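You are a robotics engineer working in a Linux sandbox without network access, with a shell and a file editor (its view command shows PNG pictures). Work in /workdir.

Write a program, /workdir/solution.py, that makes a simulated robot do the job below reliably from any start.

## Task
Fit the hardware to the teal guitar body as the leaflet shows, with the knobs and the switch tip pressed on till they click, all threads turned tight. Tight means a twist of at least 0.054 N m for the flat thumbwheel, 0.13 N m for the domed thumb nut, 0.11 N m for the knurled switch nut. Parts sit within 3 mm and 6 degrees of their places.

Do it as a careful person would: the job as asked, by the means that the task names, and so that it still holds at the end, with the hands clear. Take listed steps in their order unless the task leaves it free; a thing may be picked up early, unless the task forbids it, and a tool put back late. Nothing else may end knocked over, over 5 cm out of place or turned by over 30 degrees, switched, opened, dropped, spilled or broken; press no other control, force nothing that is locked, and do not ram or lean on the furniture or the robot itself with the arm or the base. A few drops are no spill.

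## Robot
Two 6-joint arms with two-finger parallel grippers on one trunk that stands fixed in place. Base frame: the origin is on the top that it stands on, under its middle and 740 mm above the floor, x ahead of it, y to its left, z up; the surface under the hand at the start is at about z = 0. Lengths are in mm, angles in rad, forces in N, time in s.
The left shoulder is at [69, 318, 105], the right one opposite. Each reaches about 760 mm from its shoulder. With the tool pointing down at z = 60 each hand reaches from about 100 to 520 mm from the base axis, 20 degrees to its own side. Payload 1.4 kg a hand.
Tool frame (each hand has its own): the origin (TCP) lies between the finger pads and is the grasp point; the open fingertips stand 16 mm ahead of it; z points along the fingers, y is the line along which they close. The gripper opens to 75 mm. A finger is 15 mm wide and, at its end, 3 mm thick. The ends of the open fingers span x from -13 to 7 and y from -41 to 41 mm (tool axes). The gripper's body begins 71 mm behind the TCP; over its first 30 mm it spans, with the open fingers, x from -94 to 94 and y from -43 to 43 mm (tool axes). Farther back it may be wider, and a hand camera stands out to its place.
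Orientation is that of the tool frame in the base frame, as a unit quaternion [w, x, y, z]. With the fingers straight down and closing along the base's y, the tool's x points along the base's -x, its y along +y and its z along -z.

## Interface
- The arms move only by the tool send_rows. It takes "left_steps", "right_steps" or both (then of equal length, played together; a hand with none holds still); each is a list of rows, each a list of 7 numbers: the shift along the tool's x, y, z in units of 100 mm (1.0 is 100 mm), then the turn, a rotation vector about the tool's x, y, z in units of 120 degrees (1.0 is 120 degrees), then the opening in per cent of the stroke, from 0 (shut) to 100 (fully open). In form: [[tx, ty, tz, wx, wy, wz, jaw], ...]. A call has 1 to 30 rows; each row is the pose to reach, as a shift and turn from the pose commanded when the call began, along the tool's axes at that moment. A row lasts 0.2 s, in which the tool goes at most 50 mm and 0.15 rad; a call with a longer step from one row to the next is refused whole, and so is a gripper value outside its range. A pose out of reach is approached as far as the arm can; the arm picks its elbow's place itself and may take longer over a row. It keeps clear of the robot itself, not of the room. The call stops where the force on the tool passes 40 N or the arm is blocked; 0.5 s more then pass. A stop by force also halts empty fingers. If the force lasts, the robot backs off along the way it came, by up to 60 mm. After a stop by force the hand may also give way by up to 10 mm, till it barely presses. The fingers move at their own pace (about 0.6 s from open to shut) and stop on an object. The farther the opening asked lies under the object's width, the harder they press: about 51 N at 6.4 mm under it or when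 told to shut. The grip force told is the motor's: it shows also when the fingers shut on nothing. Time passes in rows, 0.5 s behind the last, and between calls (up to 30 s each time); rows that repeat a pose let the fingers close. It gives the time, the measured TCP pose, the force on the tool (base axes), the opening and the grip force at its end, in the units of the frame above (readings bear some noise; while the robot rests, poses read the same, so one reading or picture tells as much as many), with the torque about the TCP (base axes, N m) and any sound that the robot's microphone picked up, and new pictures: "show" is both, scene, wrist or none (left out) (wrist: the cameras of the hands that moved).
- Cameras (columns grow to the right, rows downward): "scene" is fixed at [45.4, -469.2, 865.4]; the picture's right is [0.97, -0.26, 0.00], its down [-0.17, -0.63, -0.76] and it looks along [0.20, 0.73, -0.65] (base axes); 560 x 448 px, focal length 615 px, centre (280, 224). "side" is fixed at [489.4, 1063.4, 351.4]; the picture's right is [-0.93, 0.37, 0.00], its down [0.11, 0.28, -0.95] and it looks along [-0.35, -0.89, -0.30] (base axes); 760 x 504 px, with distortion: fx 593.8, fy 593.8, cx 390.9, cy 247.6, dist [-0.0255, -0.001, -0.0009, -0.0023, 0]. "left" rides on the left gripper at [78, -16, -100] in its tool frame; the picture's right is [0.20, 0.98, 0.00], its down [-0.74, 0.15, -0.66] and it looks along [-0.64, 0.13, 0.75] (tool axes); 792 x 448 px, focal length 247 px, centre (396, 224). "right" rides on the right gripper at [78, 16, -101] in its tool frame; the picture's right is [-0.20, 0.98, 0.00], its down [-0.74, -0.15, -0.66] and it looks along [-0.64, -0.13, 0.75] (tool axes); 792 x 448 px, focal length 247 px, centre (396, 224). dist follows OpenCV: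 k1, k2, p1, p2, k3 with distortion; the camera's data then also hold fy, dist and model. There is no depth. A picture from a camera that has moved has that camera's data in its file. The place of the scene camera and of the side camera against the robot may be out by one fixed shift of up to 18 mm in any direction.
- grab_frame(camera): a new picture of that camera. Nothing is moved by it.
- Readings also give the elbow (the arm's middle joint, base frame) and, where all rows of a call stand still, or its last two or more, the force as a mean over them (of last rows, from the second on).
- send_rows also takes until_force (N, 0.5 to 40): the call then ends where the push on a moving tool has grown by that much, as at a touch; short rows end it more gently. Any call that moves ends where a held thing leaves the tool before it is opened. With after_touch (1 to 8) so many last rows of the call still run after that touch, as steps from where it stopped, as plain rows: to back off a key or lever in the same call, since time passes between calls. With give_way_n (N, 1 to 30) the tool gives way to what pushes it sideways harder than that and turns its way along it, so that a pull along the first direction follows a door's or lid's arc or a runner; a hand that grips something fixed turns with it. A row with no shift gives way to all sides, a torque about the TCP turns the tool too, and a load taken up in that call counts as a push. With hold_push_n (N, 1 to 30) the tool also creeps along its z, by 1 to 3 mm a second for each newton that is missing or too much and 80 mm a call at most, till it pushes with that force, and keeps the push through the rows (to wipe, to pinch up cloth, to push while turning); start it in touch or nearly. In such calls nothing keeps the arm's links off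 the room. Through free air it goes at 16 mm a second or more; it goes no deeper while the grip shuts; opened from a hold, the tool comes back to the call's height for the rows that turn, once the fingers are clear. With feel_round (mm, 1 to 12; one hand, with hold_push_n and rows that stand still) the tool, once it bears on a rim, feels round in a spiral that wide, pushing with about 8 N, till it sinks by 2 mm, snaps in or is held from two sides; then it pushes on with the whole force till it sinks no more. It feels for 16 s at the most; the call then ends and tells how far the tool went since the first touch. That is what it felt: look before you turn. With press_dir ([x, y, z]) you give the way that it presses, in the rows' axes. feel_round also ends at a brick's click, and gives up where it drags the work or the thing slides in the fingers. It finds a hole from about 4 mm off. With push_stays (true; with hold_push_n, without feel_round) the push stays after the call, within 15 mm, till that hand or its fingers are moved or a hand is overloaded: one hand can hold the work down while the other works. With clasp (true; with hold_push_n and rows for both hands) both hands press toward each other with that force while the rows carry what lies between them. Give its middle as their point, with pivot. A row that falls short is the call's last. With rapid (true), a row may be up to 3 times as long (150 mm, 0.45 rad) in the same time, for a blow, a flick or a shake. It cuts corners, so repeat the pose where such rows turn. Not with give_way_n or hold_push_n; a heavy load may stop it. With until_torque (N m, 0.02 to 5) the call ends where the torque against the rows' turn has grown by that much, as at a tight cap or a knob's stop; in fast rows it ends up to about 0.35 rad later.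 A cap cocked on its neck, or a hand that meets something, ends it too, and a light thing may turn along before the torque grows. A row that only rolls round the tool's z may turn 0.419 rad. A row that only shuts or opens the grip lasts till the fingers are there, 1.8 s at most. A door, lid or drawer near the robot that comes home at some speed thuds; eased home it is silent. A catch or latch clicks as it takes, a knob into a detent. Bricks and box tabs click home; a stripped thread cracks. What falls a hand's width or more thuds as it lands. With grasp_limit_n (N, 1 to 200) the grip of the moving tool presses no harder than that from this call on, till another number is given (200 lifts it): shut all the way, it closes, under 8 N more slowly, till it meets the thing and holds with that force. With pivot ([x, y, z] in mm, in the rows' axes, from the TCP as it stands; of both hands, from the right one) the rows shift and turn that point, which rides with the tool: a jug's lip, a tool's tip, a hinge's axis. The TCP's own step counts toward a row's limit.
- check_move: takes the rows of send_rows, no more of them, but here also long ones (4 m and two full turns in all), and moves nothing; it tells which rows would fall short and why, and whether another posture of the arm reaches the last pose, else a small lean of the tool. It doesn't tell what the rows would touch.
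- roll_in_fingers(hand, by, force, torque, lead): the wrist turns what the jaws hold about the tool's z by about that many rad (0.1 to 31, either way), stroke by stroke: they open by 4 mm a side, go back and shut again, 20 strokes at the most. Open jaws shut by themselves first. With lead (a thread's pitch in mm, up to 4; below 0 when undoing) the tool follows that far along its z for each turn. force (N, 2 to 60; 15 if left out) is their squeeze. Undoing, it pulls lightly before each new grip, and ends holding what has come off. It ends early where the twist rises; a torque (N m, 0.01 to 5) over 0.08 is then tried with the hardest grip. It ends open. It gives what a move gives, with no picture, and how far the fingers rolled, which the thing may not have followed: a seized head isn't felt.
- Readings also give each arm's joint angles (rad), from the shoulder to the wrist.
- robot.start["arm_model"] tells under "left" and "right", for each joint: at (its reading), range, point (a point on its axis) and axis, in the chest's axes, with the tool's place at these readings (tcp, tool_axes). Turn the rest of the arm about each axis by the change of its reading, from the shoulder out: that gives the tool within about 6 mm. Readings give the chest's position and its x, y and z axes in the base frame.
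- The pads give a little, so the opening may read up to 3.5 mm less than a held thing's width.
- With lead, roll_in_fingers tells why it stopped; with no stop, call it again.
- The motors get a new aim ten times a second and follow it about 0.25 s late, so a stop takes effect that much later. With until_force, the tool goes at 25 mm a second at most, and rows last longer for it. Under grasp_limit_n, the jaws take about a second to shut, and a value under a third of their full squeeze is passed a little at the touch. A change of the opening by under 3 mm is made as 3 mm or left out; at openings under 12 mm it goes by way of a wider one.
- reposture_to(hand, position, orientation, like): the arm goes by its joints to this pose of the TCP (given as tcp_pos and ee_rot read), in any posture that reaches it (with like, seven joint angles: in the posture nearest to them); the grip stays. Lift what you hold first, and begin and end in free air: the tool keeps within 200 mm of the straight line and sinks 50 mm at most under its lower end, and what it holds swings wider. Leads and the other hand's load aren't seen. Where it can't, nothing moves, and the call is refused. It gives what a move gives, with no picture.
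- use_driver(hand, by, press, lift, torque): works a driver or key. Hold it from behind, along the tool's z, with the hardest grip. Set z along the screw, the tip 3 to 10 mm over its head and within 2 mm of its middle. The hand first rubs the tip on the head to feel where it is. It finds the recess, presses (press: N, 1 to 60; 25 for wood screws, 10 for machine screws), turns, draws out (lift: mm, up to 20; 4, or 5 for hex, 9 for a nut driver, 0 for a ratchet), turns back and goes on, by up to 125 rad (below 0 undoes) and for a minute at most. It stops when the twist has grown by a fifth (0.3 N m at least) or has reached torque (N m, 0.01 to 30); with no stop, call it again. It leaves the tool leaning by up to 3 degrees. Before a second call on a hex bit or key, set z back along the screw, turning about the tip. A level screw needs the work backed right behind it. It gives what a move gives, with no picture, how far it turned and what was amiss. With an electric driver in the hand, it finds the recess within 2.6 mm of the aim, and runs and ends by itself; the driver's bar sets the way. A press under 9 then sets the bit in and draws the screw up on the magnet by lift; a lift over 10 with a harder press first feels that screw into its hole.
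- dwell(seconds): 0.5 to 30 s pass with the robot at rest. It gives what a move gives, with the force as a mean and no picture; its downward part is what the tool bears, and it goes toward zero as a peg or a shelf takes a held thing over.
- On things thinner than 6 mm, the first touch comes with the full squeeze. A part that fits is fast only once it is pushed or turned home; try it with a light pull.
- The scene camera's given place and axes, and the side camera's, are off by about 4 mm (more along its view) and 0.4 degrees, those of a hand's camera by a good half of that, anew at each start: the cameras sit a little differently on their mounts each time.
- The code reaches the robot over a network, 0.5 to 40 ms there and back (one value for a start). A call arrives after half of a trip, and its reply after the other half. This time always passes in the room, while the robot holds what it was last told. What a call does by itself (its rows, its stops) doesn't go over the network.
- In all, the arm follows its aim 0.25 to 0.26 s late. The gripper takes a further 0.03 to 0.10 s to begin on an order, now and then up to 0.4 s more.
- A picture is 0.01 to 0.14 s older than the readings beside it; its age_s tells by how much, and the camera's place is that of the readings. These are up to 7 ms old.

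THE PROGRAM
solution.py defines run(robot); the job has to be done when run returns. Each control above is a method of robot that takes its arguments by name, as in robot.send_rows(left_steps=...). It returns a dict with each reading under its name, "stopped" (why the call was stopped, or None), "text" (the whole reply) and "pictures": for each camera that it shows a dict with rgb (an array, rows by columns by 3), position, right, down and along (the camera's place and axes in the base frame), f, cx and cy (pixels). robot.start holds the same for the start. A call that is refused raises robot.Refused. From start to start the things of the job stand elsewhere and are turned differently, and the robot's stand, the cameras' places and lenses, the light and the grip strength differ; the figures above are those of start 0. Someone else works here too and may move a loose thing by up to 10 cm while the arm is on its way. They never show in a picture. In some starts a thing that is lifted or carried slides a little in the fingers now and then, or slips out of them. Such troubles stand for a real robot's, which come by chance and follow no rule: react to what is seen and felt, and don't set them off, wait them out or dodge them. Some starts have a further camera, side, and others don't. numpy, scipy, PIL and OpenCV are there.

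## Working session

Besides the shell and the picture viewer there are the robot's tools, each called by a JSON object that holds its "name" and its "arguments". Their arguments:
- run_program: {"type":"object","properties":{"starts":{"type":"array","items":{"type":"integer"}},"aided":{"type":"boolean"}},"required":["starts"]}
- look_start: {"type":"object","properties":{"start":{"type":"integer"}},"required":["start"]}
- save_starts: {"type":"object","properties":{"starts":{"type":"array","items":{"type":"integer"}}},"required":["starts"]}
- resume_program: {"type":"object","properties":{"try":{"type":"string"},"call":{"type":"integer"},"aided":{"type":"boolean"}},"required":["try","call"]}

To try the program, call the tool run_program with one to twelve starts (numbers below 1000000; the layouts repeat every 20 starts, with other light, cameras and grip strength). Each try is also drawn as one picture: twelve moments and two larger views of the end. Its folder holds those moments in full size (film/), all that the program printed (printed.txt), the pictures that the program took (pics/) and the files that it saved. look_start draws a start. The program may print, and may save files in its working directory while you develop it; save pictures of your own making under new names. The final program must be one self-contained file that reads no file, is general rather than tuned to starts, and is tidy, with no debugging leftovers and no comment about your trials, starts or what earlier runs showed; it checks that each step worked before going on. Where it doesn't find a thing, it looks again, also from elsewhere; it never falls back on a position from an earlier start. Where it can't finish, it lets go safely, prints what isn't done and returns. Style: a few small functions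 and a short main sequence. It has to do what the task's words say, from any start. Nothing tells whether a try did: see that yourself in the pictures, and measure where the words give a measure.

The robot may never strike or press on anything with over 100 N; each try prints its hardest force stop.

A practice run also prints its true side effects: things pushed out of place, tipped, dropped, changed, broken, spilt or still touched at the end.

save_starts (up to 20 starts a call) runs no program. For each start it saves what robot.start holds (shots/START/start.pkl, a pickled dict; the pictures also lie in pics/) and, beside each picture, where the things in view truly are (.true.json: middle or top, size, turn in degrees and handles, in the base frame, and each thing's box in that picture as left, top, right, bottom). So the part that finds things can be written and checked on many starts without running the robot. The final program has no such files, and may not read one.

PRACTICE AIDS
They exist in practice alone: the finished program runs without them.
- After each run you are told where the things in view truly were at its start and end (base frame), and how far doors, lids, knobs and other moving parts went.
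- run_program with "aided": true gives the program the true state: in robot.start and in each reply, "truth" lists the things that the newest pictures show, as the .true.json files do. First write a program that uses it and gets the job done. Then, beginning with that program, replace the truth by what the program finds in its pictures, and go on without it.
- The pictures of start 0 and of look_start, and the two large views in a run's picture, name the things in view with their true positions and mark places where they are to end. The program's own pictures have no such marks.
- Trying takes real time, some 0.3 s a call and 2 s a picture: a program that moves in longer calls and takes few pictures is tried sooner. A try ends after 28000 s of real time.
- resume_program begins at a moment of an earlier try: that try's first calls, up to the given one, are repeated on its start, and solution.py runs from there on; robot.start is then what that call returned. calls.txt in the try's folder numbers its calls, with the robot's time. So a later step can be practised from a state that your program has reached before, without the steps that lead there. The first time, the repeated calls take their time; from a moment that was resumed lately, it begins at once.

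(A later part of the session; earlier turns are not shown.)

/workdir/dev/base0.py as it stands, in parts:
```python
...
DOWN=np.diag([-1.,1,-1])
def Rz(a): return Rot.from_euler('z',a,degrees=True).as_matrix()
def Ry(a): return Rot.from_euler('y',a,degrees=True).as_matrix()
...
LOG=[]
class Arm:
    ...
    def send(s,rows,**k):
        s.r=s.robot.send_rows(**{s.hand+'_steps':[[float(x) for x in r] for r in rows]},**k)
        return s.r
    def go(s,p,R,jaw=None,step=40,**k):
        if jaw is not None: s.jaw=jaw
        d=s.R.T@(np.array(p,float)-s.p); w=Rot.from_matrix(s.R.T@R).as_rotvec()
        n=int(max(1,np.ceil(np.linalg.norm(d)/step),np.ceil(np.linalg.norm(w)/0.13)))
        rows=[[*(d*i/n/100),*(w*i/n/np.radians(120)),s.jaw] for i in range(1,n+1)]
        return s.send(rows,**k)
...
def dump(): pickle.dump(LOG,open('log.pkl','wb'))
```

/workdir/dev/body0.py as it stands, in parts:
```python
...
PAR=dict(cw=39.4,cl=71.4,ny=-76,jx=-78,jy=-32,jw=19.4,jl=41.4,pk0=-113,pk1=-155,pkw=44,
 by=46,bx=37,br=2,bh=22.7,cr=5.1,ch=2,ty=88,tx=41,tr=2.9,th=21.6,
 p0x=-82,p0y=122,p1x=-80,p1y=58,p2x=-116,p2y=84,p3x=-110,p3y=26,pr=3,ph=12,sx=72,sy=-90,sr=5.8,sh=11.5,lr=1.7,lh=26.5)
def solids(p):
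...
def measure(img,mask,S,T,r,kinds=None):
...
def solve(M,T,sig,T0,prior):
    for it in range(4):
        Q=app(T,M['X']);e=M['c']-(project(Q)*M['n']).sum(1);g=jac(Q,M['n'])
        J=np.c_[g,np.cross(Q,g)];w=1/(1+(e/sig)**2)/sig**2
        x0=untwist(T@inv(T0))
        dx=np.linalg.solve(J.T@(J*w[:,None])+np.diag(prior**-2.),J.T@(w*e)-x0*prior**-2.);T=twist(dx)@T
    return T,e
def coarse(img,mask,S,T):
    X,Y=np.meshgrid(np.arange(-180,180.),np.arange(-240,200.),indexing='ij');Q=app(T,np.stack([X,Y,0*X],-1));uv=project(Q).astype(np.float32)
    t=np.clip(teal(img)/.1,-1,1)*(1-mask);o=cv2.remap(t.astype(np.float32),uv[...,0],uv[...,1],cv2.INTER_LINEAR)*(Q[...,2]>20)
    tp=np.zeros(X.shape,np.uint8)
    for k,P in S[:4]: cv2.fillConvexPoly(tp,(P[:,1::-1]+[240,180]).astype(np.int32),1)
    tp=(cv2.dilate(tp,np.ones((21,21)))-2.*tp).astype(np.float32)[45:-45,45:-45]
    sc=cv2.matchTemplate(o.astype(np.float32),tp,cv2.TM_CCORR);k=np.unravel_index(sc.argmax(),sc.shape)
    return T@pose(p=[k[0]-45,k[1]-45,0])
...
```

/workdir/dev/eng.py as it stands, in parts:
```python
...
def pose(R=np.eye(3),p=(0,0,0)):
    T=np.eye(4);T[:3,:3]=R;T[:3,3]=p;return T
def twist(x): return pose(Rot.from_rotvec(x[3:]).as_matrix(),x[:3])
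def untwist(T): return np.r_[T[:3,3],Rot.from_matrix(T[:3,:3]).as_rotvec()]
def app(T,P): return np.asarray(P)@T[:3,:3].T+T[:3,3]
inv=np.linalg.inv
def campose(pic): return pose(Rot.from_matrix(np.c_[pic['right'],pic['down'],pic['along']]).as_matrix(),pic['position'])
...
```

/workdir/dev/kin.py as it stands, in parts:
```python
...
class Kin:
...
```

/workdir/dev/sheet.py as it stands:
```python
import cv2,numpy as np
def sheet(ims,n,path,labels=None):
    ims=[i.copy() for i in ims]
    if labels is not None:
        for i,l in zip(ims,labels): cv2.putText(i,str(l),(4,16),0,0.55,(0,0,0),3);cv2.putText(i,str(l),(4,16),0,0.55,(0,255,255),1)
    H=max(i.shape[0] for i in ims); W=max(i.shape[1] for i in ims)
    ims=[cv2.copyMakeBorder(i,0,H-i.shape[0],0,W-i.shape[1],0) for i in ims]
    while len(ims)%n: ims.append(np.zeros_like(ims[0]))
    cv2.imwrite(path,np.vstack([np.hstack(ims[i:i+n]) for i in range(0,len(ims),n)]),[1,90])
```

View /workdir/view/a.jpg

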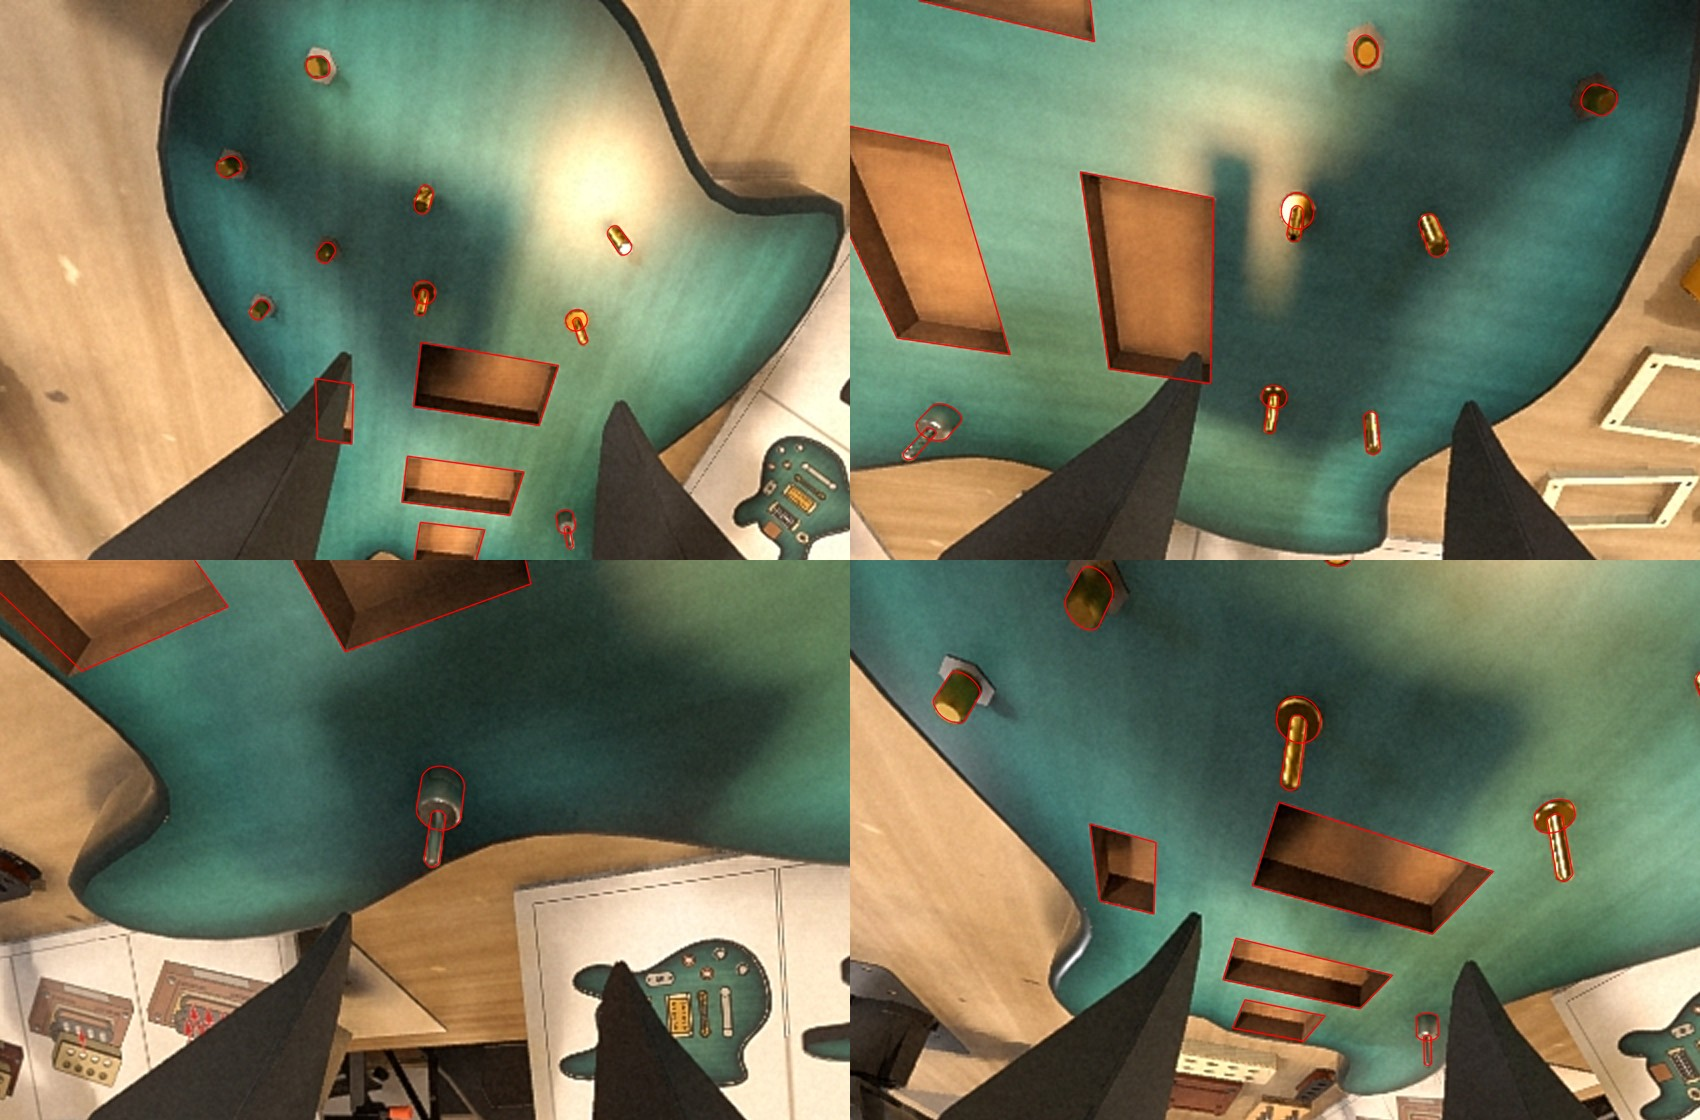

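```bash
cd /workdir/dev
cat > kcal.py <<'E'
from eng import *
from kin import Kin
import pickle
from scipy.optimize import least_squares
np.set_printoptions(precision=2,suppress=True,linewidth=150)
def frames(K,q):
    R=np.eye(3);t=np.zeros(3);A=[];P=[]
    for k in range(6):
        A.append(R@K.ax[k]);P.append(R@K.pt[k]+t)
        Rk=Rot.from_rotvec(K.ax[k]*(q[k]-K.at[k])).as_matrix()
        t=t+R@(K.pt[k]-Rk@K.pt[k]);R=R@Rk
    return np.array(A),np.array(P),pose(R@K.R0,R@K.p0+t)
def grav(K,q):
    A,P,T=frames(K,q)
    com=[P[0],(P[1]+P[2])/2,(P[2]+P[3])/2,(P[3]+P[4])/2,P[5],app(T,[5,0,-90])];m=[0,1.47,.98,.47,.4,.8]
    return np.array([sum(m[j]*A[k]@np.cross(com[j]-P[k],[0,0,-9.81e-3]) for j in range(k,6)) for k in range(6)])
if __name__=='__main__':
    st=pickle.load(open('../shots/0/start.pkl','rb'));K=Kin(st,'left')
    L=pickle.load(open('../runs/005_start0/log.pkl','rb'));PAR,Ts=pickle.load(open('body0.pkl','rb'))
    idx=[k for k in Ts if k not in(21,22)]
    D=[]
    for k in idx:
        r=L[k][1];q=np.array(r['left_joint angles'])[K.ids];e=r['left_ee_rot'];Tr=pose(Rot.from_quat([*e[1:],e[0]]).as_matrix(),r['left_tcp_pos'])
        D.append((q,grav(K,q),campose(L[k][2]),Ts[k],frames(K,q)[2]))
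    X0=inv(D[0][4])@D[0][2]
    for useg in (0,1):
        def f(x):
            out=[]
            for q,g,C,T,Tr in D:
                Tt=frames(K,q+np.radians(x[:6]+useg*x[16:22]*g))[2]
                Cc=Tt@inv(Tr)@C@twist(x[6:12]*[1,1,1,.01745,.01745,.01745])
                B=pose(Rot.from_euler('z',x[15],degrees=True).as_matrix(),x[12:15]+[346,62,44])
                out.append(untwist(inv(B)@Cc@T)*[1,1,1,573,573,573]/[1,1,1,3,3,3])
            return np.r_[np.ravel(out),x[:6]/2*.3,x[6:9]/2*.3,x[9:12]/.25*.3,x[16:22]/.5*.3]
        R=least_squares(f,np.zeros(22));print(R.x);e=R.fun[:6*len(D)].reshape(-1,6)*[1,1,1,.3,.3,.3];print('rms',e.std(0))
    print(e);print(np.array([d[1] for d in D])[::4])
E
python3 kcal.py
```

```text
[ 0.    0.54  0.59 -1.23  1.53 -0.26  2.11  0.2  -3.58 -0.02 -0.11 -0.11  2.81  5.64 -3.28  0.17  0.    0.    0.    0.    0.    0.  ]
rms [0.54 0.89 1.21 0.24 0.16 0.18]
[-0.   -0.27 -2.01 -0.93  1.55 -0.24  2.05  0.26 -2.55  0.13 -0.08 -0.1   2.34  6.17 -1.74  0.2  -0.    0.06  0.48 -0.28  0.   -0.06]
rms [0.5  0.82 1.11 0.25 0.14 0.18]
[[-1.27  0.81 -4.12  0.62  0.18 -0.05]
 [-0.3   0.12 -0.19  0.08  0.11 -0.18]
 [ 0.5   1.72 -0.3   0.13  0.16  0.16]
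 [-0.34  0.08 -0.44  0.    0.16 -0.15]
 [ 0.19 -0.22  0.2  -0.12  0.15 -0.16]
 [ 0.03 -0.99  0.11 -0.17  0.07 -0.32]
 [-0.08 -0.75  0.7  -0.37  0.28 -0.27]
 [ 1.15  0.95  0.69 -0.2   0.34  0.11]
 [-0.41 -1.29  1.26 -0.39  0.12 -0.13]
 [ 0.31 -0.38  0.12 -0.24  0.01  0.14]
 [-0.18  1.18 -0.61 -0.07  0.29  0.07]
 [-0.12 -0.46 -0.01 -0.1   0.13 -0.13]
 [ 0.54 -0.52  1.24 -0.42  0.17 -0.05]
 [-0.32 -0.79  1.41 -0.24  0.04 -0.22]
 [ 0.32  0.87  0.48 -0.01  0.33  0.07]
 [-0.44 -0.65  0.53 -0.33 -0.06 -0.03]
 [ 0.49  0.34 -0.75 -0.12 -0.02  0.29]
 [-0.42 -1.31  0.24  0.31  0.41  0.35]
 [-0.11  0.19 -0.06 -0.36  0.34  0.08]
 [-0.16  0.56 -0.87 -0.18  0.33  0.18]
 [ 0.61  0.53  0.37 -0.28 -0.05  0.25]]
[[ 0.    5.6   5.   -0.28 -0.06 -0.  ]
 [ 0.    8.41  4.97 -0.25  0.12 -0.  ]
 [ 0.    7.9   5.04 -0.3  -0.    0.  ]
 [ 0.    9.98  5.02 -0.3   0.08 -0.  ]
 [ 0.    7.62  5.77  0.46  0.02 -0.  ]
 [ 0.    4.29  5.72  0.42  0.02 -0.  ]]
```

```bash
cd /workdir && cat dev/base0.py > solution.py; cat >> solution.py <<'E'
def run(robot):
    L=Arm(robot,'left'); Rr=Arm(robot,'right')
    def log(tag,A,r=None):
        r=r or A.r
        LOG.append((tag,{k:v for k,v in r.items() if k!='pictures'},r['pictures']))
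    def path(A,pts,**k):
        R=A.R
        A.send([[*(R.T@np.array(p[:3])/100),*(R.T@np.array(p[3:])/120),A.jaw] for p in pts],show='wrist',**k)
    L.go([250,400,130],Rz(20)@DOWN)
    for j in [100,80,60,40,20,0]:
        L.send([[0,0,0,0,0,0,j]]*2,show='wrist'); log(('jawL',j),L); print(j,L.r['left_finger_gap'],L.r['left_grasp_force'],L.r['time_s'])
    Rr.go([220,-200,130],Rz(40)@DOWN)
    for j in [100,80,60,40,20,0]:
        Rr.send([[0,0,0,0,0,0,j]]*2,show='wrist'); log(('jawR',j),Rr)
    Rr.go([220,-250,130],DOWN,100)
    L.go([300,250,130],DOWN,40)
    L.go([330,110,110],Rz(-20)@DOWN,40)
    rng=np.random.default_rng(0)
    path(L,[[0,0,-10,0,0,0]]);log(('plain',np.zeros(3)),L)
    for d in [(1,0,0)]*4+[(-1,0,0)]*6+[(0,1,0)]*5+[(0,-1,0)]*6+[(0,0,1)]*6+[(0,0,-1)]*6:
        path(L,[[*d,0,0,0]]);log(('plain',np.array(d)),L)
    for i in range(12):
        d=rng.normal(size=3)*1.2*(i>1)
        off=np.array([2,5,10,2,0,2])
        path(L,[np.r_[d,0,0,0]+off,np.r_[d,0,0,0]+off*[0,0,.6,0,0,0],np.r_[d,0,0,0]]);log(('appr',d),L)
    for i in range(5):
        path(L,[[0,0,-1.5,0,0,0]]);log(('down',np.array([0,0,-1.5])),L)
    print(L.r['text'])
    L.go([200,130,130],Rz(-60)@DOWN,40)
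    L.go([200,60,130],Rz(-90)@DOWN,40)
    for p,yaw,tl in [([200,-90,150],90,30),([200,-100,110],90,45),([140,-70,130],60,40)]:
        Rr.go(p,Rz(yaw)@Ry(-tl)@DOWN,100,show='wrist');log('cross',Rr);print(Rr.r['text'][-700:])
    for yaw in [-45,0,30]:
        L.go([200,80,130],Rz(yaw)@DOWN,40)
        Rr.send([[0,0,0,0,0,0,100]]); log('cross',Rr,dict(Rr.r,pictures=robot.grab_frame(camera='right')['pictures']))
    dump()
E
```

```text
(no output)
```

{"name": "run_program", "arguments": {"starts": [0,20]}}

```text
start 0: the program ran to its end; ended at 83 s after 82 calls; force stops 0; side effects: none; picture: runs/006_start0/film.png
truly, at the start (base frame, mm): open black pickup middle [230.0, 325.0, 13.0], turned -34.0 degrees; cream pickup ring middle [375.0, 330.0, 4.0], turned 0.0 degrees; covered gold pickup middle [306.0, 317.0, 13.0], turned -7.0 degrees; cream pickup ring middle [455.0, 327.0, 4.0], turned 12.0 degrees; saddle bridge middle [495.0, 496.0, 7.0], turned -2.0 degrees; tailpiece middle [549.0, 496.0, 7.0], turned 5.0 degrees; jack plate middle [441.0, 422.0, 9.0], turned -64.0 degrees; cream switch washer middle [271.0, 415.0, 2.0], turned -67.0 degrees; flat thumbwheel middle [151.0, 505.0, 3.0], turned -61.0 degrees; domed thumb nut middle [251.0, 536.0, 7.0], turned -86.0 degrees; flat thumbwheel middle [210.0, 513.0, 3.0], turned -62.0 degrees; domed thumb nut middle [176.0, 430.0, 7.0], turned -87.0 degrees; black knob middle [294.0, 551.0, 8.0], turned -86.0 degrees; black knob middle [359.0, 473.0, 8.0], turned -71.0 degrees; orange knob middle [288.0, 484.0, 8.0], turned -87.0 degrees; orange knob middle [140.0, 306.0, 8.0], turned -126.0 degrees
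truly, at the end (base frame, mm): open black pickup middle [230.0, 325.0, 13.0], turned -34.0 degrees; cream pickup ring middle [375.0, 330.0, 4.0], turned 0.0 degrees; covered gold pickup middle [306.0, 317.0, 13.0], turned -7.0 degrees; cream pickup ring middle [455.0, 327.0, 4.0], turned 12.0 degrees; saddle bridge middle [495.0, 496.0, 7.0], turned -2.0 degrees; tailpiece middle [549.0, 496.0, 7.0], turned 5.0 degrees; jack plate middle [441.0, 422.0, 9.0], turned -64.0 degrees; cream switch washer middle [271.0, 415.0, 2.0], turned -67.0 degrees; flat thumbwheel middle [151.0, 505.0, 3.0], turned -61.0 degrees; domed thumb nut middle [251.0, 536.0, 7.0], turned -86.0 degrees; flat thumbwheel middle [210.0, 513.0, 3.0], turned -62.0 degrees; domed thumb nut middle [176.0, 430.0, 7.0], turned -87.0 degrees; black knob middle [294.0, 551.0, 8.0], turned -86.0 degrees; black knob middle [359.0, 473.0, 8.0], turned -71.0 degrees; orange knob middle [288.0, 484.0, 8.0], turned -87.0 degrees; orange knob middle [140.0, 306.0, 8.0], turned -126.0 degrees
.0, 0.0]
right_contact_force: [-0.4, 0.4, 0.6]
right_wrist_torque: [0.0, 0.01, -0.05]
right_finger_gap: 74.9
right_grasp_force: 0.0
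right_joint angles: [0.25, -0.237, 0.0, 2.016, 1.361, 1.573, 0.243]
right_elbow: [19.1, -310.1, 362.0]
left joints allow a turn about the tool's z of: [2.443, -1.745]
chest position: [0.1, 0.0, 105.0]
chest axes: [[1.0, 0.0, 0.0], [0.0, 1.0, 0.0], [0.0, 0.0, 1.0]]
ngles: [1.112, 0.157, 0.0, 1.639, 1.344, 1.569, -0.459]
left_elbow: [87.1, 245.0, 366.1]
right_tcp_pos: [203.0, -117.5, 146.0]
right_ee_rot: [0.157, -0.587, 0.779, 0.156]
right_contact_force: [-0.3, -1.5, 0.3]
right_wrist_torque: [-0.01, 0.02, 0.05]
right_finger_gap: 74.9
right_grasp_force: 0.0
right_joint angles: [0.801, -0.344, 0.0, 2.035, 1.082, 1.314, -0.44]
right_elbow: [12.0, -350.0, 354.0]
right hand out of reach, approached as far as the arm can: row 12 (row 12: the arm would meet the other arm; short by 15.0 mm and 0.157 rad)
right joints allow a turn about the tool's z of: [2.618, 0.0]
chest position: [0.1, 0.0, 105.0]
chest axes: [[1.0, 0.0, 0.0], [0.0, 1.0, 0.0], [0.0, 0.0, 1.0]]
.001]
left_contact_force: [0.5, 1.7, 1.4]
left_wrist_torque: [-0.02, -0.05, -0.02]
left_finger_gap: 29.9
left_grasp_force: 0.1
left_joint angles: [1.112, 0.157, 0.0, 1.639, 1.344, 1.569, -0.459]
left_elbow: [87.1, 245.0, 366.1]
right_tcp_pos: [200.3, -98.7, 111.4]
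right_ee_rot: [0.27, -0.651, 0.655, 0.271]
right_contact_force: [1.1, 2.3, 1.6]
right_wrist_torque: [-0.06, 0.03, -0.03]
right_finger_gap: 74.9
right_grasp_force: 0.1
right_joint angles: [0.686, -0.517, 0.0, 2.375, 0.717, 0.991, -0.707]
right_elbow: [-24.8, -369.9, 335.1]
right joints allow a turn about the tool's z of: [3.142, -1.396]
chest position: [0.1, 0.0, 105.0]
chest axes: [[1.0, 0.0, 0.0], [0.0, 1.0, 0.0], [0.0, 0.0, 1.0]]
-0.001]
left_contact_force: [-0.2, 0.5, -0.3]
left_wrist_torque: [-0.03, -0.03, 0.0]
left_finger_gap: 29.9
left_grasp_force: 0.0
left_joint angles: [1.112, 0.157, 0.0, 1.637, 1.344, 1.569, -0.459]
left_elbow: [87.1, 245.0, 366.1]
right_tcp_pos: [140.4, -70.7, 128.7]
right_ee_rot: [0.296, -0.474, 0.811, 0.174]
right_contact_force: [1.5, -2.1, -0.7]
right_wrist_torque: [-0.03, 0.03, 0.05]
right_finger_gap: 74.9
right_grasp_force: 0.1
right_joint angles: [1.307, -0.595, 0.0, 2.335, 0.714, 1.73, 0.194]
right_elbow: [27.1, -423.0, 324.1]
right joints allow a turn about the tool's z of: [1.92, -2.443]
chest position: [0.1, 0.0, 105.0]
chest axes: [[1.0, 0.0, 0.0], [0.0, 1.0, 0.0], [0.0, 0.0, 1.0]]

start 20: the program ran to its end; ended at 79 s after 82 calls; force stops 0; side effects: none; picture: runs/006_start20/film.png
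truly, at the start (base frame, mm): open black pickup middle [230.0, 325.0, 13.0], turned -34.0 degrees; cream pickup ring middle [375.0, 330.0, 4.0], turned 0.0 degrees; covered gold pickup middle [306.0, 317.0, 13.0], turned -7.0 degrees; cream pickup ring middle [455.0, 327.0, 4.0], turned 12.0 degrees; saddle bridge middle [495.0, 496.0, 7.0], turned -2.0 degrees; tailpiece middle [549.0, 496.0, 7.0], turned 5.0 degrees; jack plate middle [441.0, 422.0, 9.0], turned -64.0 degrees; cream switch washer middle [271.0, 415.0, 2.0], turned -67.0 degrees; flat thumbwheel middle [151.0, 505.0, 3.0], turned -61.0 degrees; domed thumb nut middle [251.0, 536.0, 7.0], turned -86.0 degrees; flat thumbwheel middle [210.0, 513.0, 3.0], turned -62.0 degrees; domed thumb nut middle [176.0, 430.0, 7.0], turned -87.0 degrees; black knob middle [294.0, 551.0, 8.0], turned -86.0 degrees; black knob middle [359.0, 473.0, 8.0], turned -71.0 degrees; orange knob middle [288.0, 484.0, 8.0], turned -87.0 degrees; orange knob middle [140.0, 306.0, 8.0], turned -126.0 degrees
truly, at the end (base frame, mm): open black pickup middle [230.0, 325.0, 13.0], turned -34.0 degrees; cream pickup ring middle [375.0, 330.0, 4.0], turned 0.0 degrees; covered gold pickup middle [306.0, 317.0, 13.0], turned -7.0 degrees; cream pickup ring middle [455.0, 327.0, 4.0], turned 12.0 degrees; saddle bridge middle [495.0, 496.0, 7.0], turned -2.0 degrees; tailpiece middle [549.0, 496.0, 7.0], turned 5.0 degrees; jack plate middle [441.0, 422.0, 9.0], turned -64.0 degrees; cream switch washer middle [271.0, 415.0, 2.0], turned -67.0 degrees; flat thumbwheel middle [151.0, 505.0, 3.0], turned -61.0 degrees; domed thumb nut middle [251.0, 536.0, 7.0], turned -86.0 degrees; flat thumbwheel middle [210.0, 513.0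, 3.0], turned -62.0 degrees; domed thumb nut middle [176.0, 430.0, 7.0], turned -87.0 degrees; black knob middle [294.0, 551.0, 8.0], turned -86.0 degrees; black knob middle [359.0, 473.0, 8.0], turned -71.0 degrees; orange knob middle [288.0, 484.0, 8.0], turned -87.0 degrees; orange knob middle [140.0, 306.0, 8.0], turned -126.0 degrees
001]
right_contact_force: [-0.4, 0.3, 0.9]
right_wrist_torque: [-0.03, -0.01, 0.01]
right_finger_gap: 74.9
right_grasp_force: 0.0
right_joint angles: [0.243, -0.241, 0.0, 2.012, 1.365, 1.574, 0.234]
right_elbow: [18.0, -309.9, 361.0]
left joints allow a turn about the tool's z of: [2.443, -1.745]
chest position: [0.1, -0.0, 105.0]
chest axes: [[1.0, 0.0, 0.0], [0.0, 1.0, 0.0], [0.0, 0.0, 1.0]]
ngles: [1.112, 0.162, 0.0, 1.63, 1.346, 1.567, -0.452]
left_elbow: [88.1, 244.1, 366.1]
right_tcp_pos: [203.0, -121.7, 146.2]
right_ee_rot: [0.151, -0.574, 0.79, 0.152]
right_contact_force: [0.2, -0.6, -1.0]
right_wrist_torque: [-0.02, -0.01, 0.01]
right_finger_gap: 74.9
right_grasp_force: 0.0
right_joint angles: [0.792, -0.344, 0.0, 2.032, 1.096, 1.323, -0.419]
right_elbow: [11.0, -348.9, 353.9]
right hand out of reach, approached as far as the arm can: row 11 (row 11: the arm would meet the other arm; short by 5.0 mm and 0.052 rad)
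right joints allow a turn about the tool's z of: [2.618, 0.0]
chest position: [0.1, -0.0, 105.0]
chest axes: [[1.0, 0.0, 0.0], [0.0, 1.0, 0.0], [0.0, 0.0, 1.0]]

left_contact_force: [-0.4, 1.2, -0.4]
left_wrist_torque: [-0.03, -0.02, -0.01]
left_finger_gap: 30.0
left_grasp_force: 0.0
left_joint angles: [1.112, 0.162, 0.0, 1.63, 1.346, 1.567, -0.452]
left_elbow: [88.1, 244.1, 366.1]
right_tcp_pos: [200.9, -98.5, 111.4]
right_ee_rot: [-0.271, 0.653, -0.653, -0.271]
right_contact_force: [0.2, 1.4, 0.5]
right_wrist_torque: [-0.03, -0.03, -0.03]
right_finger_gap: 74.9
right_grasp_force: 0.1
right_joint angles: [0.684, -0.515, 0.0, 2.375, 0.716, 0.99, -0.714]
right_elbow: [-25.0, -370.0, 335.2]
right joints allow a turn about the tool's z of: [3.142, -1.396]
chest position: [0.1, -0.0, 105.0]
chest axes: [[1.0, 0.0, 0.0], [0.0, 1.0, 0.0], [0.0, 0.0, 1.0]]
71, -0.002]
left_contact_force: [-0.3, 1.8, -0.8]
left_wrist_torque: [-0.02, -0.02, 0.0]
left_finger_gap: 30.0
left_grasp_force: 0.0
left_joint angles: [1.112, 0.162, 0.0, 1.63, 1.347, 1.567, -0.452]
left_elbow: [88.1, 244.1, 366.1]
right_tcp_pos: [139.1, -70.6, 128.2]
right_ee_rot: [0.298, -0.474, 0.81, 0.174]
right_contact_force: [0.4, -2.0, -1.0]
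right_wrist_torque: [0.01, -0.02, 0.0]
right_finger_gap: 74.9
right_grasp_force: 0.0
right_joint angles: [1.318, -0.599, 0.0, 2.34, 0.71, 1.74, 0.201]
right_elbow: [28.1, -424.9, 323.0]
right joints allow a turn about the tool's z of: [1.92, -2.443]
chest position: [0.1, -0.0, 105.0]
chest axes: [[1.0, 0.0, 0.0], [0.0, 1.0, 0.0], [0.0, 0.0, 1.0]]
```

```bash
cd /workdir/dev; cat > steps.py <<'E'
from body0 import *
from sheet import *
np.set_printoptions(precision=2,suppress=True,linewidth=150)
PAR,_=pickle.load(open('body0.pkl','rb'));S=solids(PAR)
for run in ['006_start0','006_start20']:
    L=pickle.load(open(f'../runs/{run}/log.pkl','rb'))
    B=pose(p=[346.2,62,44]);prev=None;mask=np.zeros((448,792),np.uint8);mask[185:,250:540]=1;mask[300:]=1
    for tag,r,pics in L:
        if tag[0] not in('plain','appr','down'):continue
        pic=pics['left'];img=cv2.GaussianBlur(pic['rgb'].astype(np.float32),(0,0),.6)
        T=inv(campose(pic))@B
        if prev is None:T=coarse(img,mask,S,T)
        T0=T
        for rr in ([10,8,6,4,3,3,2] if prev is None else [4,3,2,2]):
            M=measure(img,mask,S,T,rr,['cav','pocket'] if rr>4 else None);T,e=solve(M,T,rr/4,T0,np.array([10,10,10,.05,.05,.05]))
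        B=campose(pic)@T
        e_=r['left_ee_rot'];Tr=pose(Rot.from_quat([*e_[1:],e_[0]]).as_matrix(),r['left_tcp_pos'])
        if prev is None: X=inv(campose(pic))@Tr;print(B[:3,3],Rot.from_matrix(B[:3,:3]).as_rotvec(degrees=True))
        W=inv(T)@X
        if prev is not None and (run=='006_start0' or tag[0]!='plain'): print(tag[0],tag[1],'read',Tr[:3,3]-prev[0][:3,3],'true',W[:3,3]-prev[1][:3,3],'err',W[:3,3]-prev[1][:3,3]-tag[1],Rot.from_matrix(W[:3,:3]@prev[1][:3,:3].T).as_rotvec(degrees=True),r['left_contact_force'])
        prev=(Tr,W)
L=pickle.load(open(f'../runs/006_start0/log.pkl','rb'))
ims=[np.ascontiguousarray(p['right']['rgb'][::-1,::-1,::-1])[100:,150:650] for t,r,p in L if t=='cross']
ims+=[np.ascontiguousarray(p['left']['rgb'][::-1,::-1,::-1])[20:368,150:650] for t,r,p in L if t in[('jawL',60),('jawL',20),('jawL',0)]]
sheet(ims,3,'../view/a.jpg')
E
python3 steps.py
```

```text
[345.44  62.59  44.59] [-1.33  1.11  0.48]
plain [1 0 0] read [-1.  -0.5 -0.3] true [-0.5   0.28 -0.65] err [-1.5   0.28 -0.65] [ 0.11  0.07 -0.  ] [-0.1, 1.3, -0.9]
plain [1 0 0] read [ 1.6 -0.4  0.5] true [ 1.13 -0.69  0.48] err [ 0.13 -0.69  0.48] [-0.09 -0.11 -0.03] [-0.6, 0.5, -0.2]
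plain [1 0 0] read [ 1.5 -0.9  0.7] true [ 1.53 -0.96  0.67] err [ 0.53 -0.96  0.67] [-0.1  -0.12 -0.02] [-2.1, 0.8, -0.7]
plain [1 0 0] read [0. 0. 0.] true [-0.02 -0.02 -0.01] err [-1.02 -0.02 -0.01] [ 0.   -0.03  0.01] [-0.9, 1.7, -0.3]
plain [-1  0  0] read [0. 0. 0.] true [0.01 0.   0.  ] err [1.01 0.   0.  ] [-0.01  0.01  0.  ] [-1.3, 0.6, 0.5]
plain [-1  0  0] read [-0.1 -0.3  0. ] true [ 0.03  0.01 -0.03] err [ 1.03  0.01 -0.03] [-0.01  0.02 -0.01] [-0.7, 0.7, -0.1]
plain [-1  0  0] read [-0.4 -0.1 -0.1] true [-0.25  0.07 -0.16] err [ 0.75  0.07 -0.16] [ 0.05 -0.01  0.01] [0.7, -0.4, 0.6]
plain [-1  0  0] read [-1.5  0.5 -1.4] true [-1.22  0.86 -1.63] err [-0.22  0.86 -1.63] [ 0.16  0.33 -0.01] [0.9, -0.8, 0.5]
plain [-1  0  0] read [-0.8  0.6 -0.7] true [-0.71  0.51 -0.95] err [ 0.29  0.51 -0.95] [ 0.05  0.14 -0.01] [0.5, -0.7, -0.3]
plain [-1  0  0] read [-1.  -0.1 -0.3] true [-0.93  0.11  0.01] err [0.07 0.11 0.01] [0.06 0.01 0.04] [1.9, -0.8, 0.5]
plain [0 1 0] read [ 0.   0.  -0.1] true [-0.01 -0.01 -0.03] err [-0.01 -1.01 -0.03] [-0.01  0.01 -0.  ] [1.2, -0.6, -0.5]
plain [0 1 0] read [-0.6  1.2 -0.1] true [-1.07  0.8  -0.18] err [-1.07 -0.2  -0.18] [-0.01  0.03 -0.04] [0.9, -0.7, -0.2]
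plain [0 1 0] read [0.2 0.5 0.5] true [0.02 0.02 0.43] err [ 0.02 -0.98  0.43] [-0.01 -0.05 -0.06] [0.3, -1.0, 0.3]
plain [0 1 0] read [ 0.   0.3 -0.4] true [-0.02  0.08 -0.02] err [-0.02 -0.92 -0.02] [-0.02 -0.01 -0.03] [0.6, 0.1, -0.7]
plain [0 1 0] read [-0.5  1.   1. ] true [-0.84  0.87  0.88] err [-0.84 -0.13  0.88] [ 0.   -0.1  -0.08] [-1.1, -1.1, 0.5]
plain [ 0 -1  0] read [-0.3 -0.3  0. ] true [ 0.06 -0.   -0.01] err [ 0.06  1.   -0.01] [-0.    0.02 -0.  ] [-0.1, -0.5, -0.5]
plain [ 0 -1  0] read [ 0.1 -0.2  0.2] true [ 0.25 -0.08  0.17] err [0.25 0.92 0.17] [-0.07 -0.03 -0.  ] [-0.8, 0.5, -0.4]
plain [ 0 -1  0] read [ 0.2 -1.2  0.9] true [ 0.65 -0.55  0.75] err [0.65 0.45 0.75] [-0.1  -0.13  0.06] [-0.4, 0.7, 0.1]
plain [ 0 -1  0] read [-0.3 -0.5 -0.3] true [-0.03 -0.02  0.09] err [-0.03  0.98  0.09] [0.   0.02 0.1 ] [-2.0, 2.2, -0.3]
plain [ 0 -1  0] read [0.2 0.2 0.1] true [-0.03 -0.04  0.07] err [-0.03  0.96  0.07] [ 0.03 -0.02  0.01] [-0.5, -0.3, -1.0]
plain [ 0 -1  0] read [ 0.5 -1.2  0.2] true [ 0.53 -1.24  0.21] err [ 0.53 -0.24  0.21] [-0.06 -0.11  0.04] [-0.2, 1.2, -0.4]
plain [0 0 1] read [0. 0. 0.] true [-0.03 -0.02  0.  ] err [-0.03 -0.02 -1.  ] [0.   0.03 0.  ] [-0.7, 1.1, 0.0]
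plain [0 0 1] read [-0.1 -0.2  1.1] true [0.01 0.01 0.98] err [ 0.01  0.01 -0.02] [-0.    0.01 -0.01] [-0.6, 1.0, 0.1]
plain [0 0 1] read [ 0.1 -0.2  1.3] true [-0.   -0.32  1.46] err [-0.   -0.32  0.46] [-0.02 -0.02  0.01] [-1.9, 0.7, -1.0]
plain [0 0 1] read [0.1 0.  0. ] true [ 0.   -0.07 -0.01] err [ 0.   -0.07 -1.01] [ 0.01 -0.02 -0.01] [-0.8, 0.0, -0.6]
plain [0 0 1] read [-0.1  0.1  1.7] true [ 0.09 -0.27  1.23] err [ 0.09 -0.27  0.23] [-0.04 -0.04  0.01] [0.0, 0.3, -0.5]
plain [0 0 1] read [-0.6  0.4  0.6] true [-0.92 -0.08  0.7 ] err [-0.92 -0.08 -0.3 ] [ 0.12  0.16 -0.  ] [-3.0, 1.4, -1.0]
plain [ 0  0 -1] read [ 0.  -0.4 -0.2] true [ 0.04  0.06 -0.04] err [0.04 0.06 0.96] [-0.03  0.03 -0.01] [1.0, 0.3, -0.5]
plain [ 0  0 -1] read [ 0.2 -0.1 -0.3] true [ 0.13 -0.1  -0.14] err [ 0.13 -0.1   0.86] [-0.01 -0.05  0.01] [0.4, 0.8, 1.1]
plain [ 0  0 -1] read [ 0.2 -0.4 -0.9] true [ 0.14 -0.15 -0.96] err [ 0.14 -0.15  0.04] [-0.04 -0.08 -0.02] [0.9, 0.3, 0.4]
plain [ 0  0 -1] read [-0.9 -0.4 -1.1] true [-0.65 -0.09 -1.34] err [-0.65 -0.09 -0.34] [0.09 0.08 0.03] [1.0, -0.8, 0.5]
plain [ 0  0 -1] read [ 0.1 -0.3 -0.3] true [ 0.24 -0.16 -0.21] err [ 0.24 -0.16  0.79] [-0.07 -0.02 -0.01] [-3.2, 3.7, -0.6]
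plain [ 0  0 -1] read [ 0.4  0.4 -1. ] true [ 0.07 -0.06 -0.87] err [ 0.07 -0.06  0.13] [-0.01 -0.06  0.  ] [0.1, -0.6, 0.9]
appr [ 0. -0.  0.] read [ 0.8  0.9 -0.9] true [ 0.52  0.51 -0.81] err [ 0.52  0.51 -0.81] [ 0.38  0.05 -0.01] [0.2, -0.7, 0.1]
appr [ 0. -0.  0.] read [ 0.   0.2 -0.7] true [-0.29 -0.22 -0.77] err [-0.29 -0.22 -0.77] [-0.13 -0.04  0.26] [3.3, -1.4, 2.2]
appr [ 1.56  1.14 -0.84] read [ 1.5  0.6 -0.5] true [ 1.8   0.88 -0.57] err [ 0.23 -0.25  0.27] [ 0.28  0.03 -0.14] [2.0, -1.6, 0.4]
appr [-1.52 -0.75  0.05] read [-1.1 -0.1 -1.4] true [-1.4  -0.28 -1.28] err [ 0.12  0.47 -1.33] [-0.24  0.23  0.02] [1.0, -1.4, 0.8]
appr [-2.79 -0.26 -1.5 ] read [-2.2 -0.5 -1.1] true [-1.61  0.37 -0.99] err [1.18 0.63 0.5 ] [ 0.06 -0.05  0.28] [1.6, -0.5, 0.4]
appr [-0.88 -0.65 -0.38] read [-2.2 -1.2 -1.2] true [-1.99 -0.86 -1.28] err [-1.11 -0.2  -0.9 ] [0.47 0.06 0.06] [-0.1, -0.3, 0.7]
appr [ 0.49  1.25 -0.15] read [-0.1  0.6 -0.1] true [-0.55 -0.24 -0.31] err [-1.05 -1.49 -0.15] [-0.25  0.12 -0.16] [2.3, -1.8, 0.2]
appr [ 1.64 -0.8   0.42] read [ 1.9 -0.3  2.6] true [ 1.59 -0.82  2.49] err [-0.05 -0.02  2.07] [-0.16 -0.32 -0.23] [1.9, -2.2, 1.1]
appr [ 1.08  0.11 -0.89] read [ 2.  -0.3 -1. ] true [ 2.26  0.44 -0.75] err [1.18 0.33 0.14] [ 0.21 -0.07  0.25] [0.4, -0.3, 0.5]
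appr [-1.11 -0.55  0.26] read [-1.   0.2 -1.5] true [-0.57  0.52 -1.33] err [ 0.53  1.07 -1.6 ] [0.04 0.01 0.15] [1.2, -0.6, 1.4]
appr [-1.21 -0.25 -0.19] read [-1.5  0.4  0.1] true [-1.47  0.17 -0.11] err [-0.26  0.42  0.08] [0.04 0.25 0.02] [0.3, -0.6, 0.4]
appr [0.65 0.26 0.43] read [0.  0.5 0.3] true [-0.48 -0.28  0.32] err [-1.13 -0.54 -0.1 ] [-0.33  0.09 -0.5 ] [0.5, -0.4, 0.8]
down [ 0.   0.  -1.5] read [ 0.  -0.6 -1.1] true [ 0.14 -0.15 -0.98] err [ 0.14 -0.15  0.52] [-0.01 -0.09  0.01] [0.3, -0.4, 0.1]
down [ 0.   0.  -1.5] read [-0.2 -0.5 -1. ] true [ 0.33 -0.16 -1.25] err [ 0.33 -0.16  0.25] [-0.09 -0.06 -0.02] [-2.5, 1.1, -1.9]
down [ 0.   0.  -1.5] read [ 0.5 -0.5 -1. ] true [ 0.39 -0.32 -0.78] err [ 0.39 -0.32  0.72] [-0.06 -0.11  0.05] [-0.2, -0.4, 0.6]
down [ 0.   0.  -1.5] read [-0.6  0.  -1.7] true [-0.52  0.42 -1.84] err [-0.52  0.42 -0.34] [0.02 0.14 0.  ] [-1.7, 0.9, -0.5]
down [ 0.   0.  -1.5] read [ 0.6  0.6 -1.4] true [ 0.19 -0.21 -1.16] err [ 0.19 -0.21  0.34] [-0.01 -0.1   0.02] [4.1, -2.6, 1.3]
[344.12  66.04  43.62] [-1.12  1.05  0.22]
appr [ 0. -0.  0.] read [ 0.5  0.5 -2.2] true [ 0.38  0.52 -2.36] err [ 0.38  0.52 -2.36] [0.47 0.25 0.34] [1.0, -0.6, 1.5]
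appr [ 0. -0.  0.] read [-1.   0.7 -0.5] true [-1.18  0.18 -0.33] err [-1.18  0.18 -0.33] [ 0.04  0.13 -0.32] [-2.0, 0.8, -0.7]
appr [ 1.56  1.14 -0.84] read [2.9 0.5 0.3] true [ 2.32 -0.06  0.21] err [ 0.75 -1.2   1.06] [-0.36 -0.2  -0.14] [1.2, -1.6, 0.8]
appr [-1.52 -0.75  0.05] read [-2.3 -0.6 -1.5] true [-1.22  0.48 -1.27] err [ 0.3   1.23 -1.32] [0.09 0.04 0.47] [-3.0, 2.9, -0.2]
appr [-2.79 -0.26 -1.5 ] read [-2.6  0.3 -1. ] true [-2.42  0.57 -1.41] err [0.37 0.83 0.08] [0.13 0.06 0.04] [0.5, -1.3, 0.7]
appr [-0.88 -0.65 -0.38] read [-0.7 -0.8 -1.1] true [-1.13 -1.23 -1.17] err [-0.25 -0.58 -0.79] [-0.09  0.13 -0.24] [2.4, -1.9, 1.8]
appr [ 0.49  1.25 -0.15] read [0.6 0.5 1.2] true [0.79 0.49 1.56] err [ 0.29 -0.76  1.71] [ 0.22 -0.4   0.21] [0.8, 0.9, 0.2]
appr [ 1.64 -0.8   0.42] read [ 1.2 -0.7 -0.9] true [ 0.78 -0.67 -0.99] err [-0.86  0.13 -1.41] [-0.13  0.12 -0.24] [0.8, -1.0, 0.1]
appr [ 1.08  0.11 -0.89] read [1.1 0.3 0. ] true [ 0.96 -0.37 -0.17] err [-0.13 -0.49  0.72] [-0.11  0.18 -0.19] [0.8, -0.3, 0.6]
appr [-1.11 -0.55  0.26] read [-1.2 -0.3 -0.3] true [-0.73  0.77 -0.26] err [ 0.38  1.32 -0.52] [ 0.2  -0.05  0.45] [0.6, -0.3, -0.3]
appr [-1.21 -0.25 -0.19] read [-1.3  0.2 -1. ] true [-1.27 -0.22 -0.86] err [-0.06  0.03 -0.67] [-0.18  0.26 -0.06] [1.2, -1.3, 0.4]
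appr [0.65 0.26 0.43] read [ 0.7 -0.3  1.3] true [ 0.58 -0.    1.2 ] err [-0.07 -0.26  0.77] [ 0.12 -0.29  0.04] [0.9, -0.4, 1.0]
down [ 0.   0.  -1.5] read [ 0.2  0.2 -1.8] true [ 0.09 -0.07 -1.8 ] err [ 0.09 -0.07 -0.3 ] [-0.04 -0.07  0.01] [0.8, -0.3, 0.3]
down [ 0.   0.  -1.5] read [ 0.1  0.1 -1.4] true [ 0.05 -0.01 -1.42] err [ 0.05 -0.01  0.08] [-0.01  0.03 -0.01] [1.1, 0.4, -0.1]
down [ 0.   0.  -1.5] read [-0.1  0.3 -1.5] true [-0.02  0.04 -1.37] err [-0.02  0.04  0.13] [-0.02 -0.03  0.  ] [-0.2, -0.1, 1.0]
down [ 0.   0.  -1.5] read [ 0.  -0.6 -1.1] true [ 0.07 -0.11 -1.27] err [ 0.07 -0.11  0.23] [-0.05 -0.04  0.03] [1.1, -0.1, 0.1]
down [ 0.   0.  -1.5] read [-0.4  0.2 -1.5] true [-0.11  0.08 -1.07] err [-0.11  0.08  0.43] [ 0.05 -0.04 -0.06] [2.1, -1.6, 1.5]
```

View /workdir/view/a.jpg

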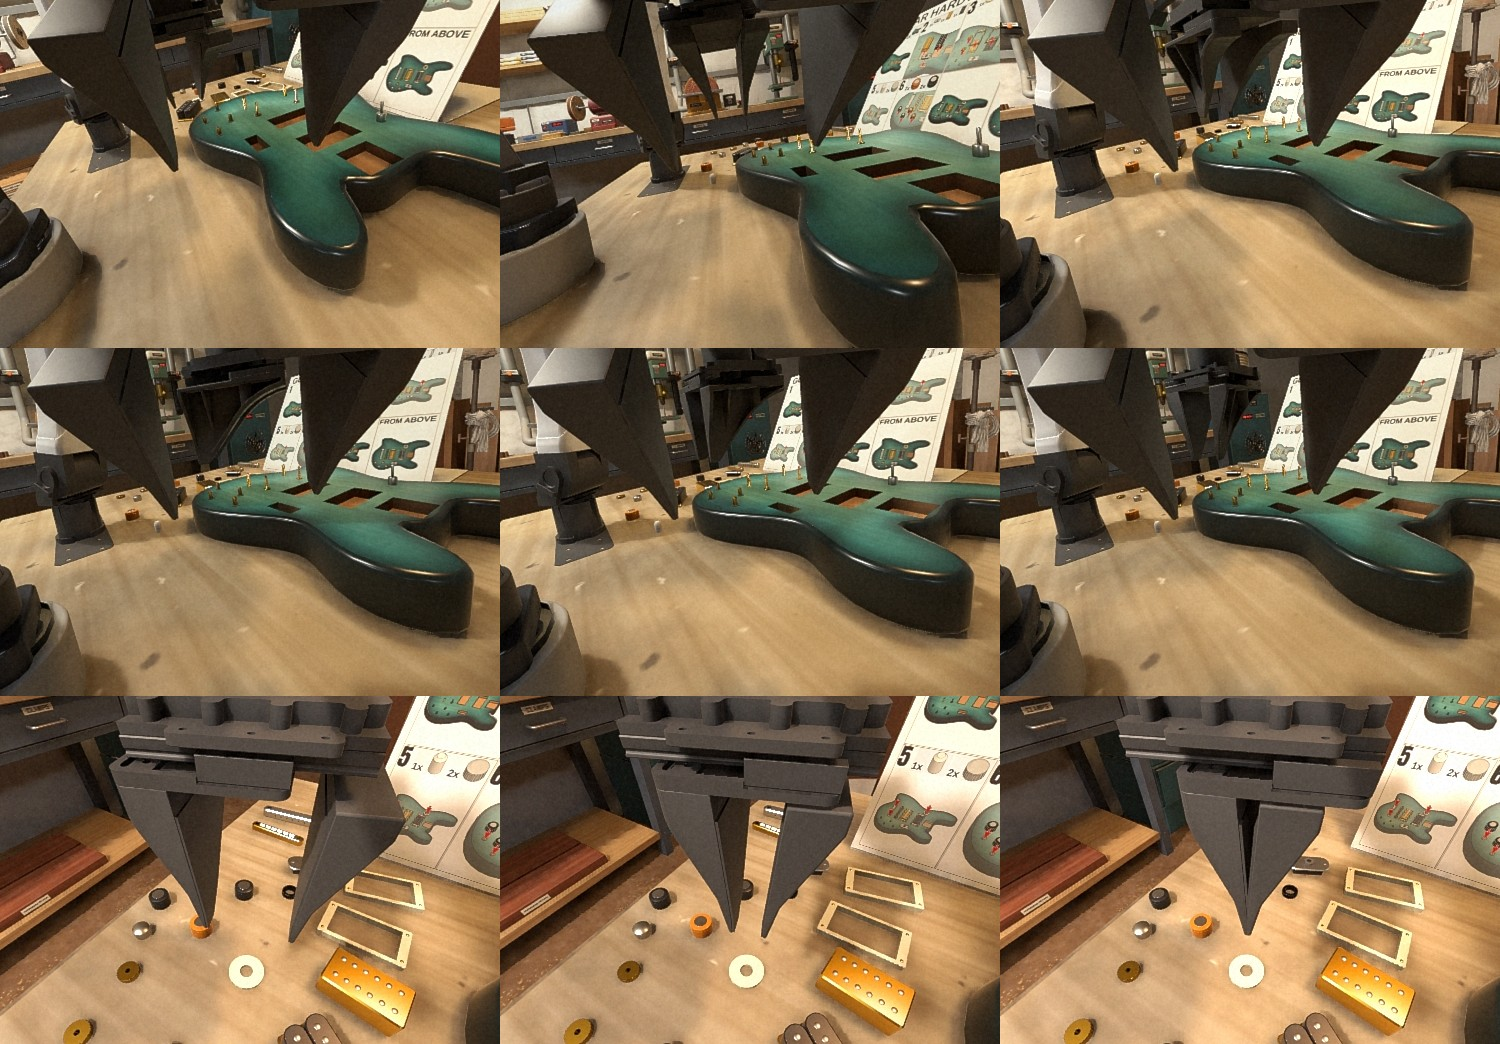

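```bash
cd /workdir; ls -l --time-style=full-iso runs/006_start0/{solution.py,log.pkl} runs/006_start20/{solution.py,log.pkl} | awk '{print $7,$9}'
cat dev/base0.py > solution.py; cat >> solution.py <<'E'
def run(robot):
    L=Arm(robot,'left'); Rr=Arm(robot,'right')
    def log(tag,A,r=None):
        r=r or A.r
        LOG.append((tag,{k:v for k,v in r.items() if k!='pictures'},r['pictures']))
    def path(A,pts,**k):
        R=A.R
        A.send([[*(R.T@np.array(p[:3])/100),*(R.T@np.array(p[3:])/120),A.jaw] for p in pts],show='wrist',**k)
    L.go([250,400,130],Rz(20)@DOWN)
    L.go([300,250,130],DOWN,40)
    L.go([330,110,110],Rz(-20)@DOWN,40)
    rng=np.random.default_rng(0)
    path(L,[[0,0,-10,0,0,0]]);log(('plain',np.zeros(3)),L)
    for prof in ([.5,1,1,.75,.5,.3,.15,.05,0],[.5,1,1,.85,.7,.6,.5,.4,.3,.2,.13,.07,.03,0]):
      for i in range(9):
        d=rng.normal(size=3)*1.0*(i>1)
        off=np.array([4,7,10,1.5,0,2])
        path(L,[np.r_[d,0,0,0]+off*s for s in prof]);log(('appr',d),L)
      for i in range(4):
        path(L,[[0,0,-1,0,0,0],[0,0,-2,0,0,0]]);log(('down',np.array([0,0,-2])),L)
      path(L,[[0,0,8,0,0,0]]);log(('down',np.array([0,0,8])),L)
    L.go([200,130,170],Rz(-60)@DOWN,40)
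    L.go([200,60,170],Rz(-90)@DOWN,40)
    Rr.go([220,-250,130],DOWN,100)
    Rr.go([200,-100,110],Rz(90)@Ry(-45)@DOWN,100)
    L.go([220,60,160],Rz(-10)@DOWN,60)
    for p,yaw in [([220,40,150],0),([210,20,140],0),([200,20,130],-15)]:
        L.go(p,Rz(yaw)@DOWN,60)
        Rr.send([[0,0,0,0,0,0,100]]); log('cross',Rr,dict(Rr.r,pictures=robot.grab_frame(camera='right')['pictures']))
    dump()
E
```

```text
02:13:43.767881462 runs/006_start0/log.pkl
02:11:32.507400777 runs/006_start0/solution.py
02:13:11.623882905 runs/006_start20/log.pkl
02:11:33.038489996 runs/006_start20/solution.py
```

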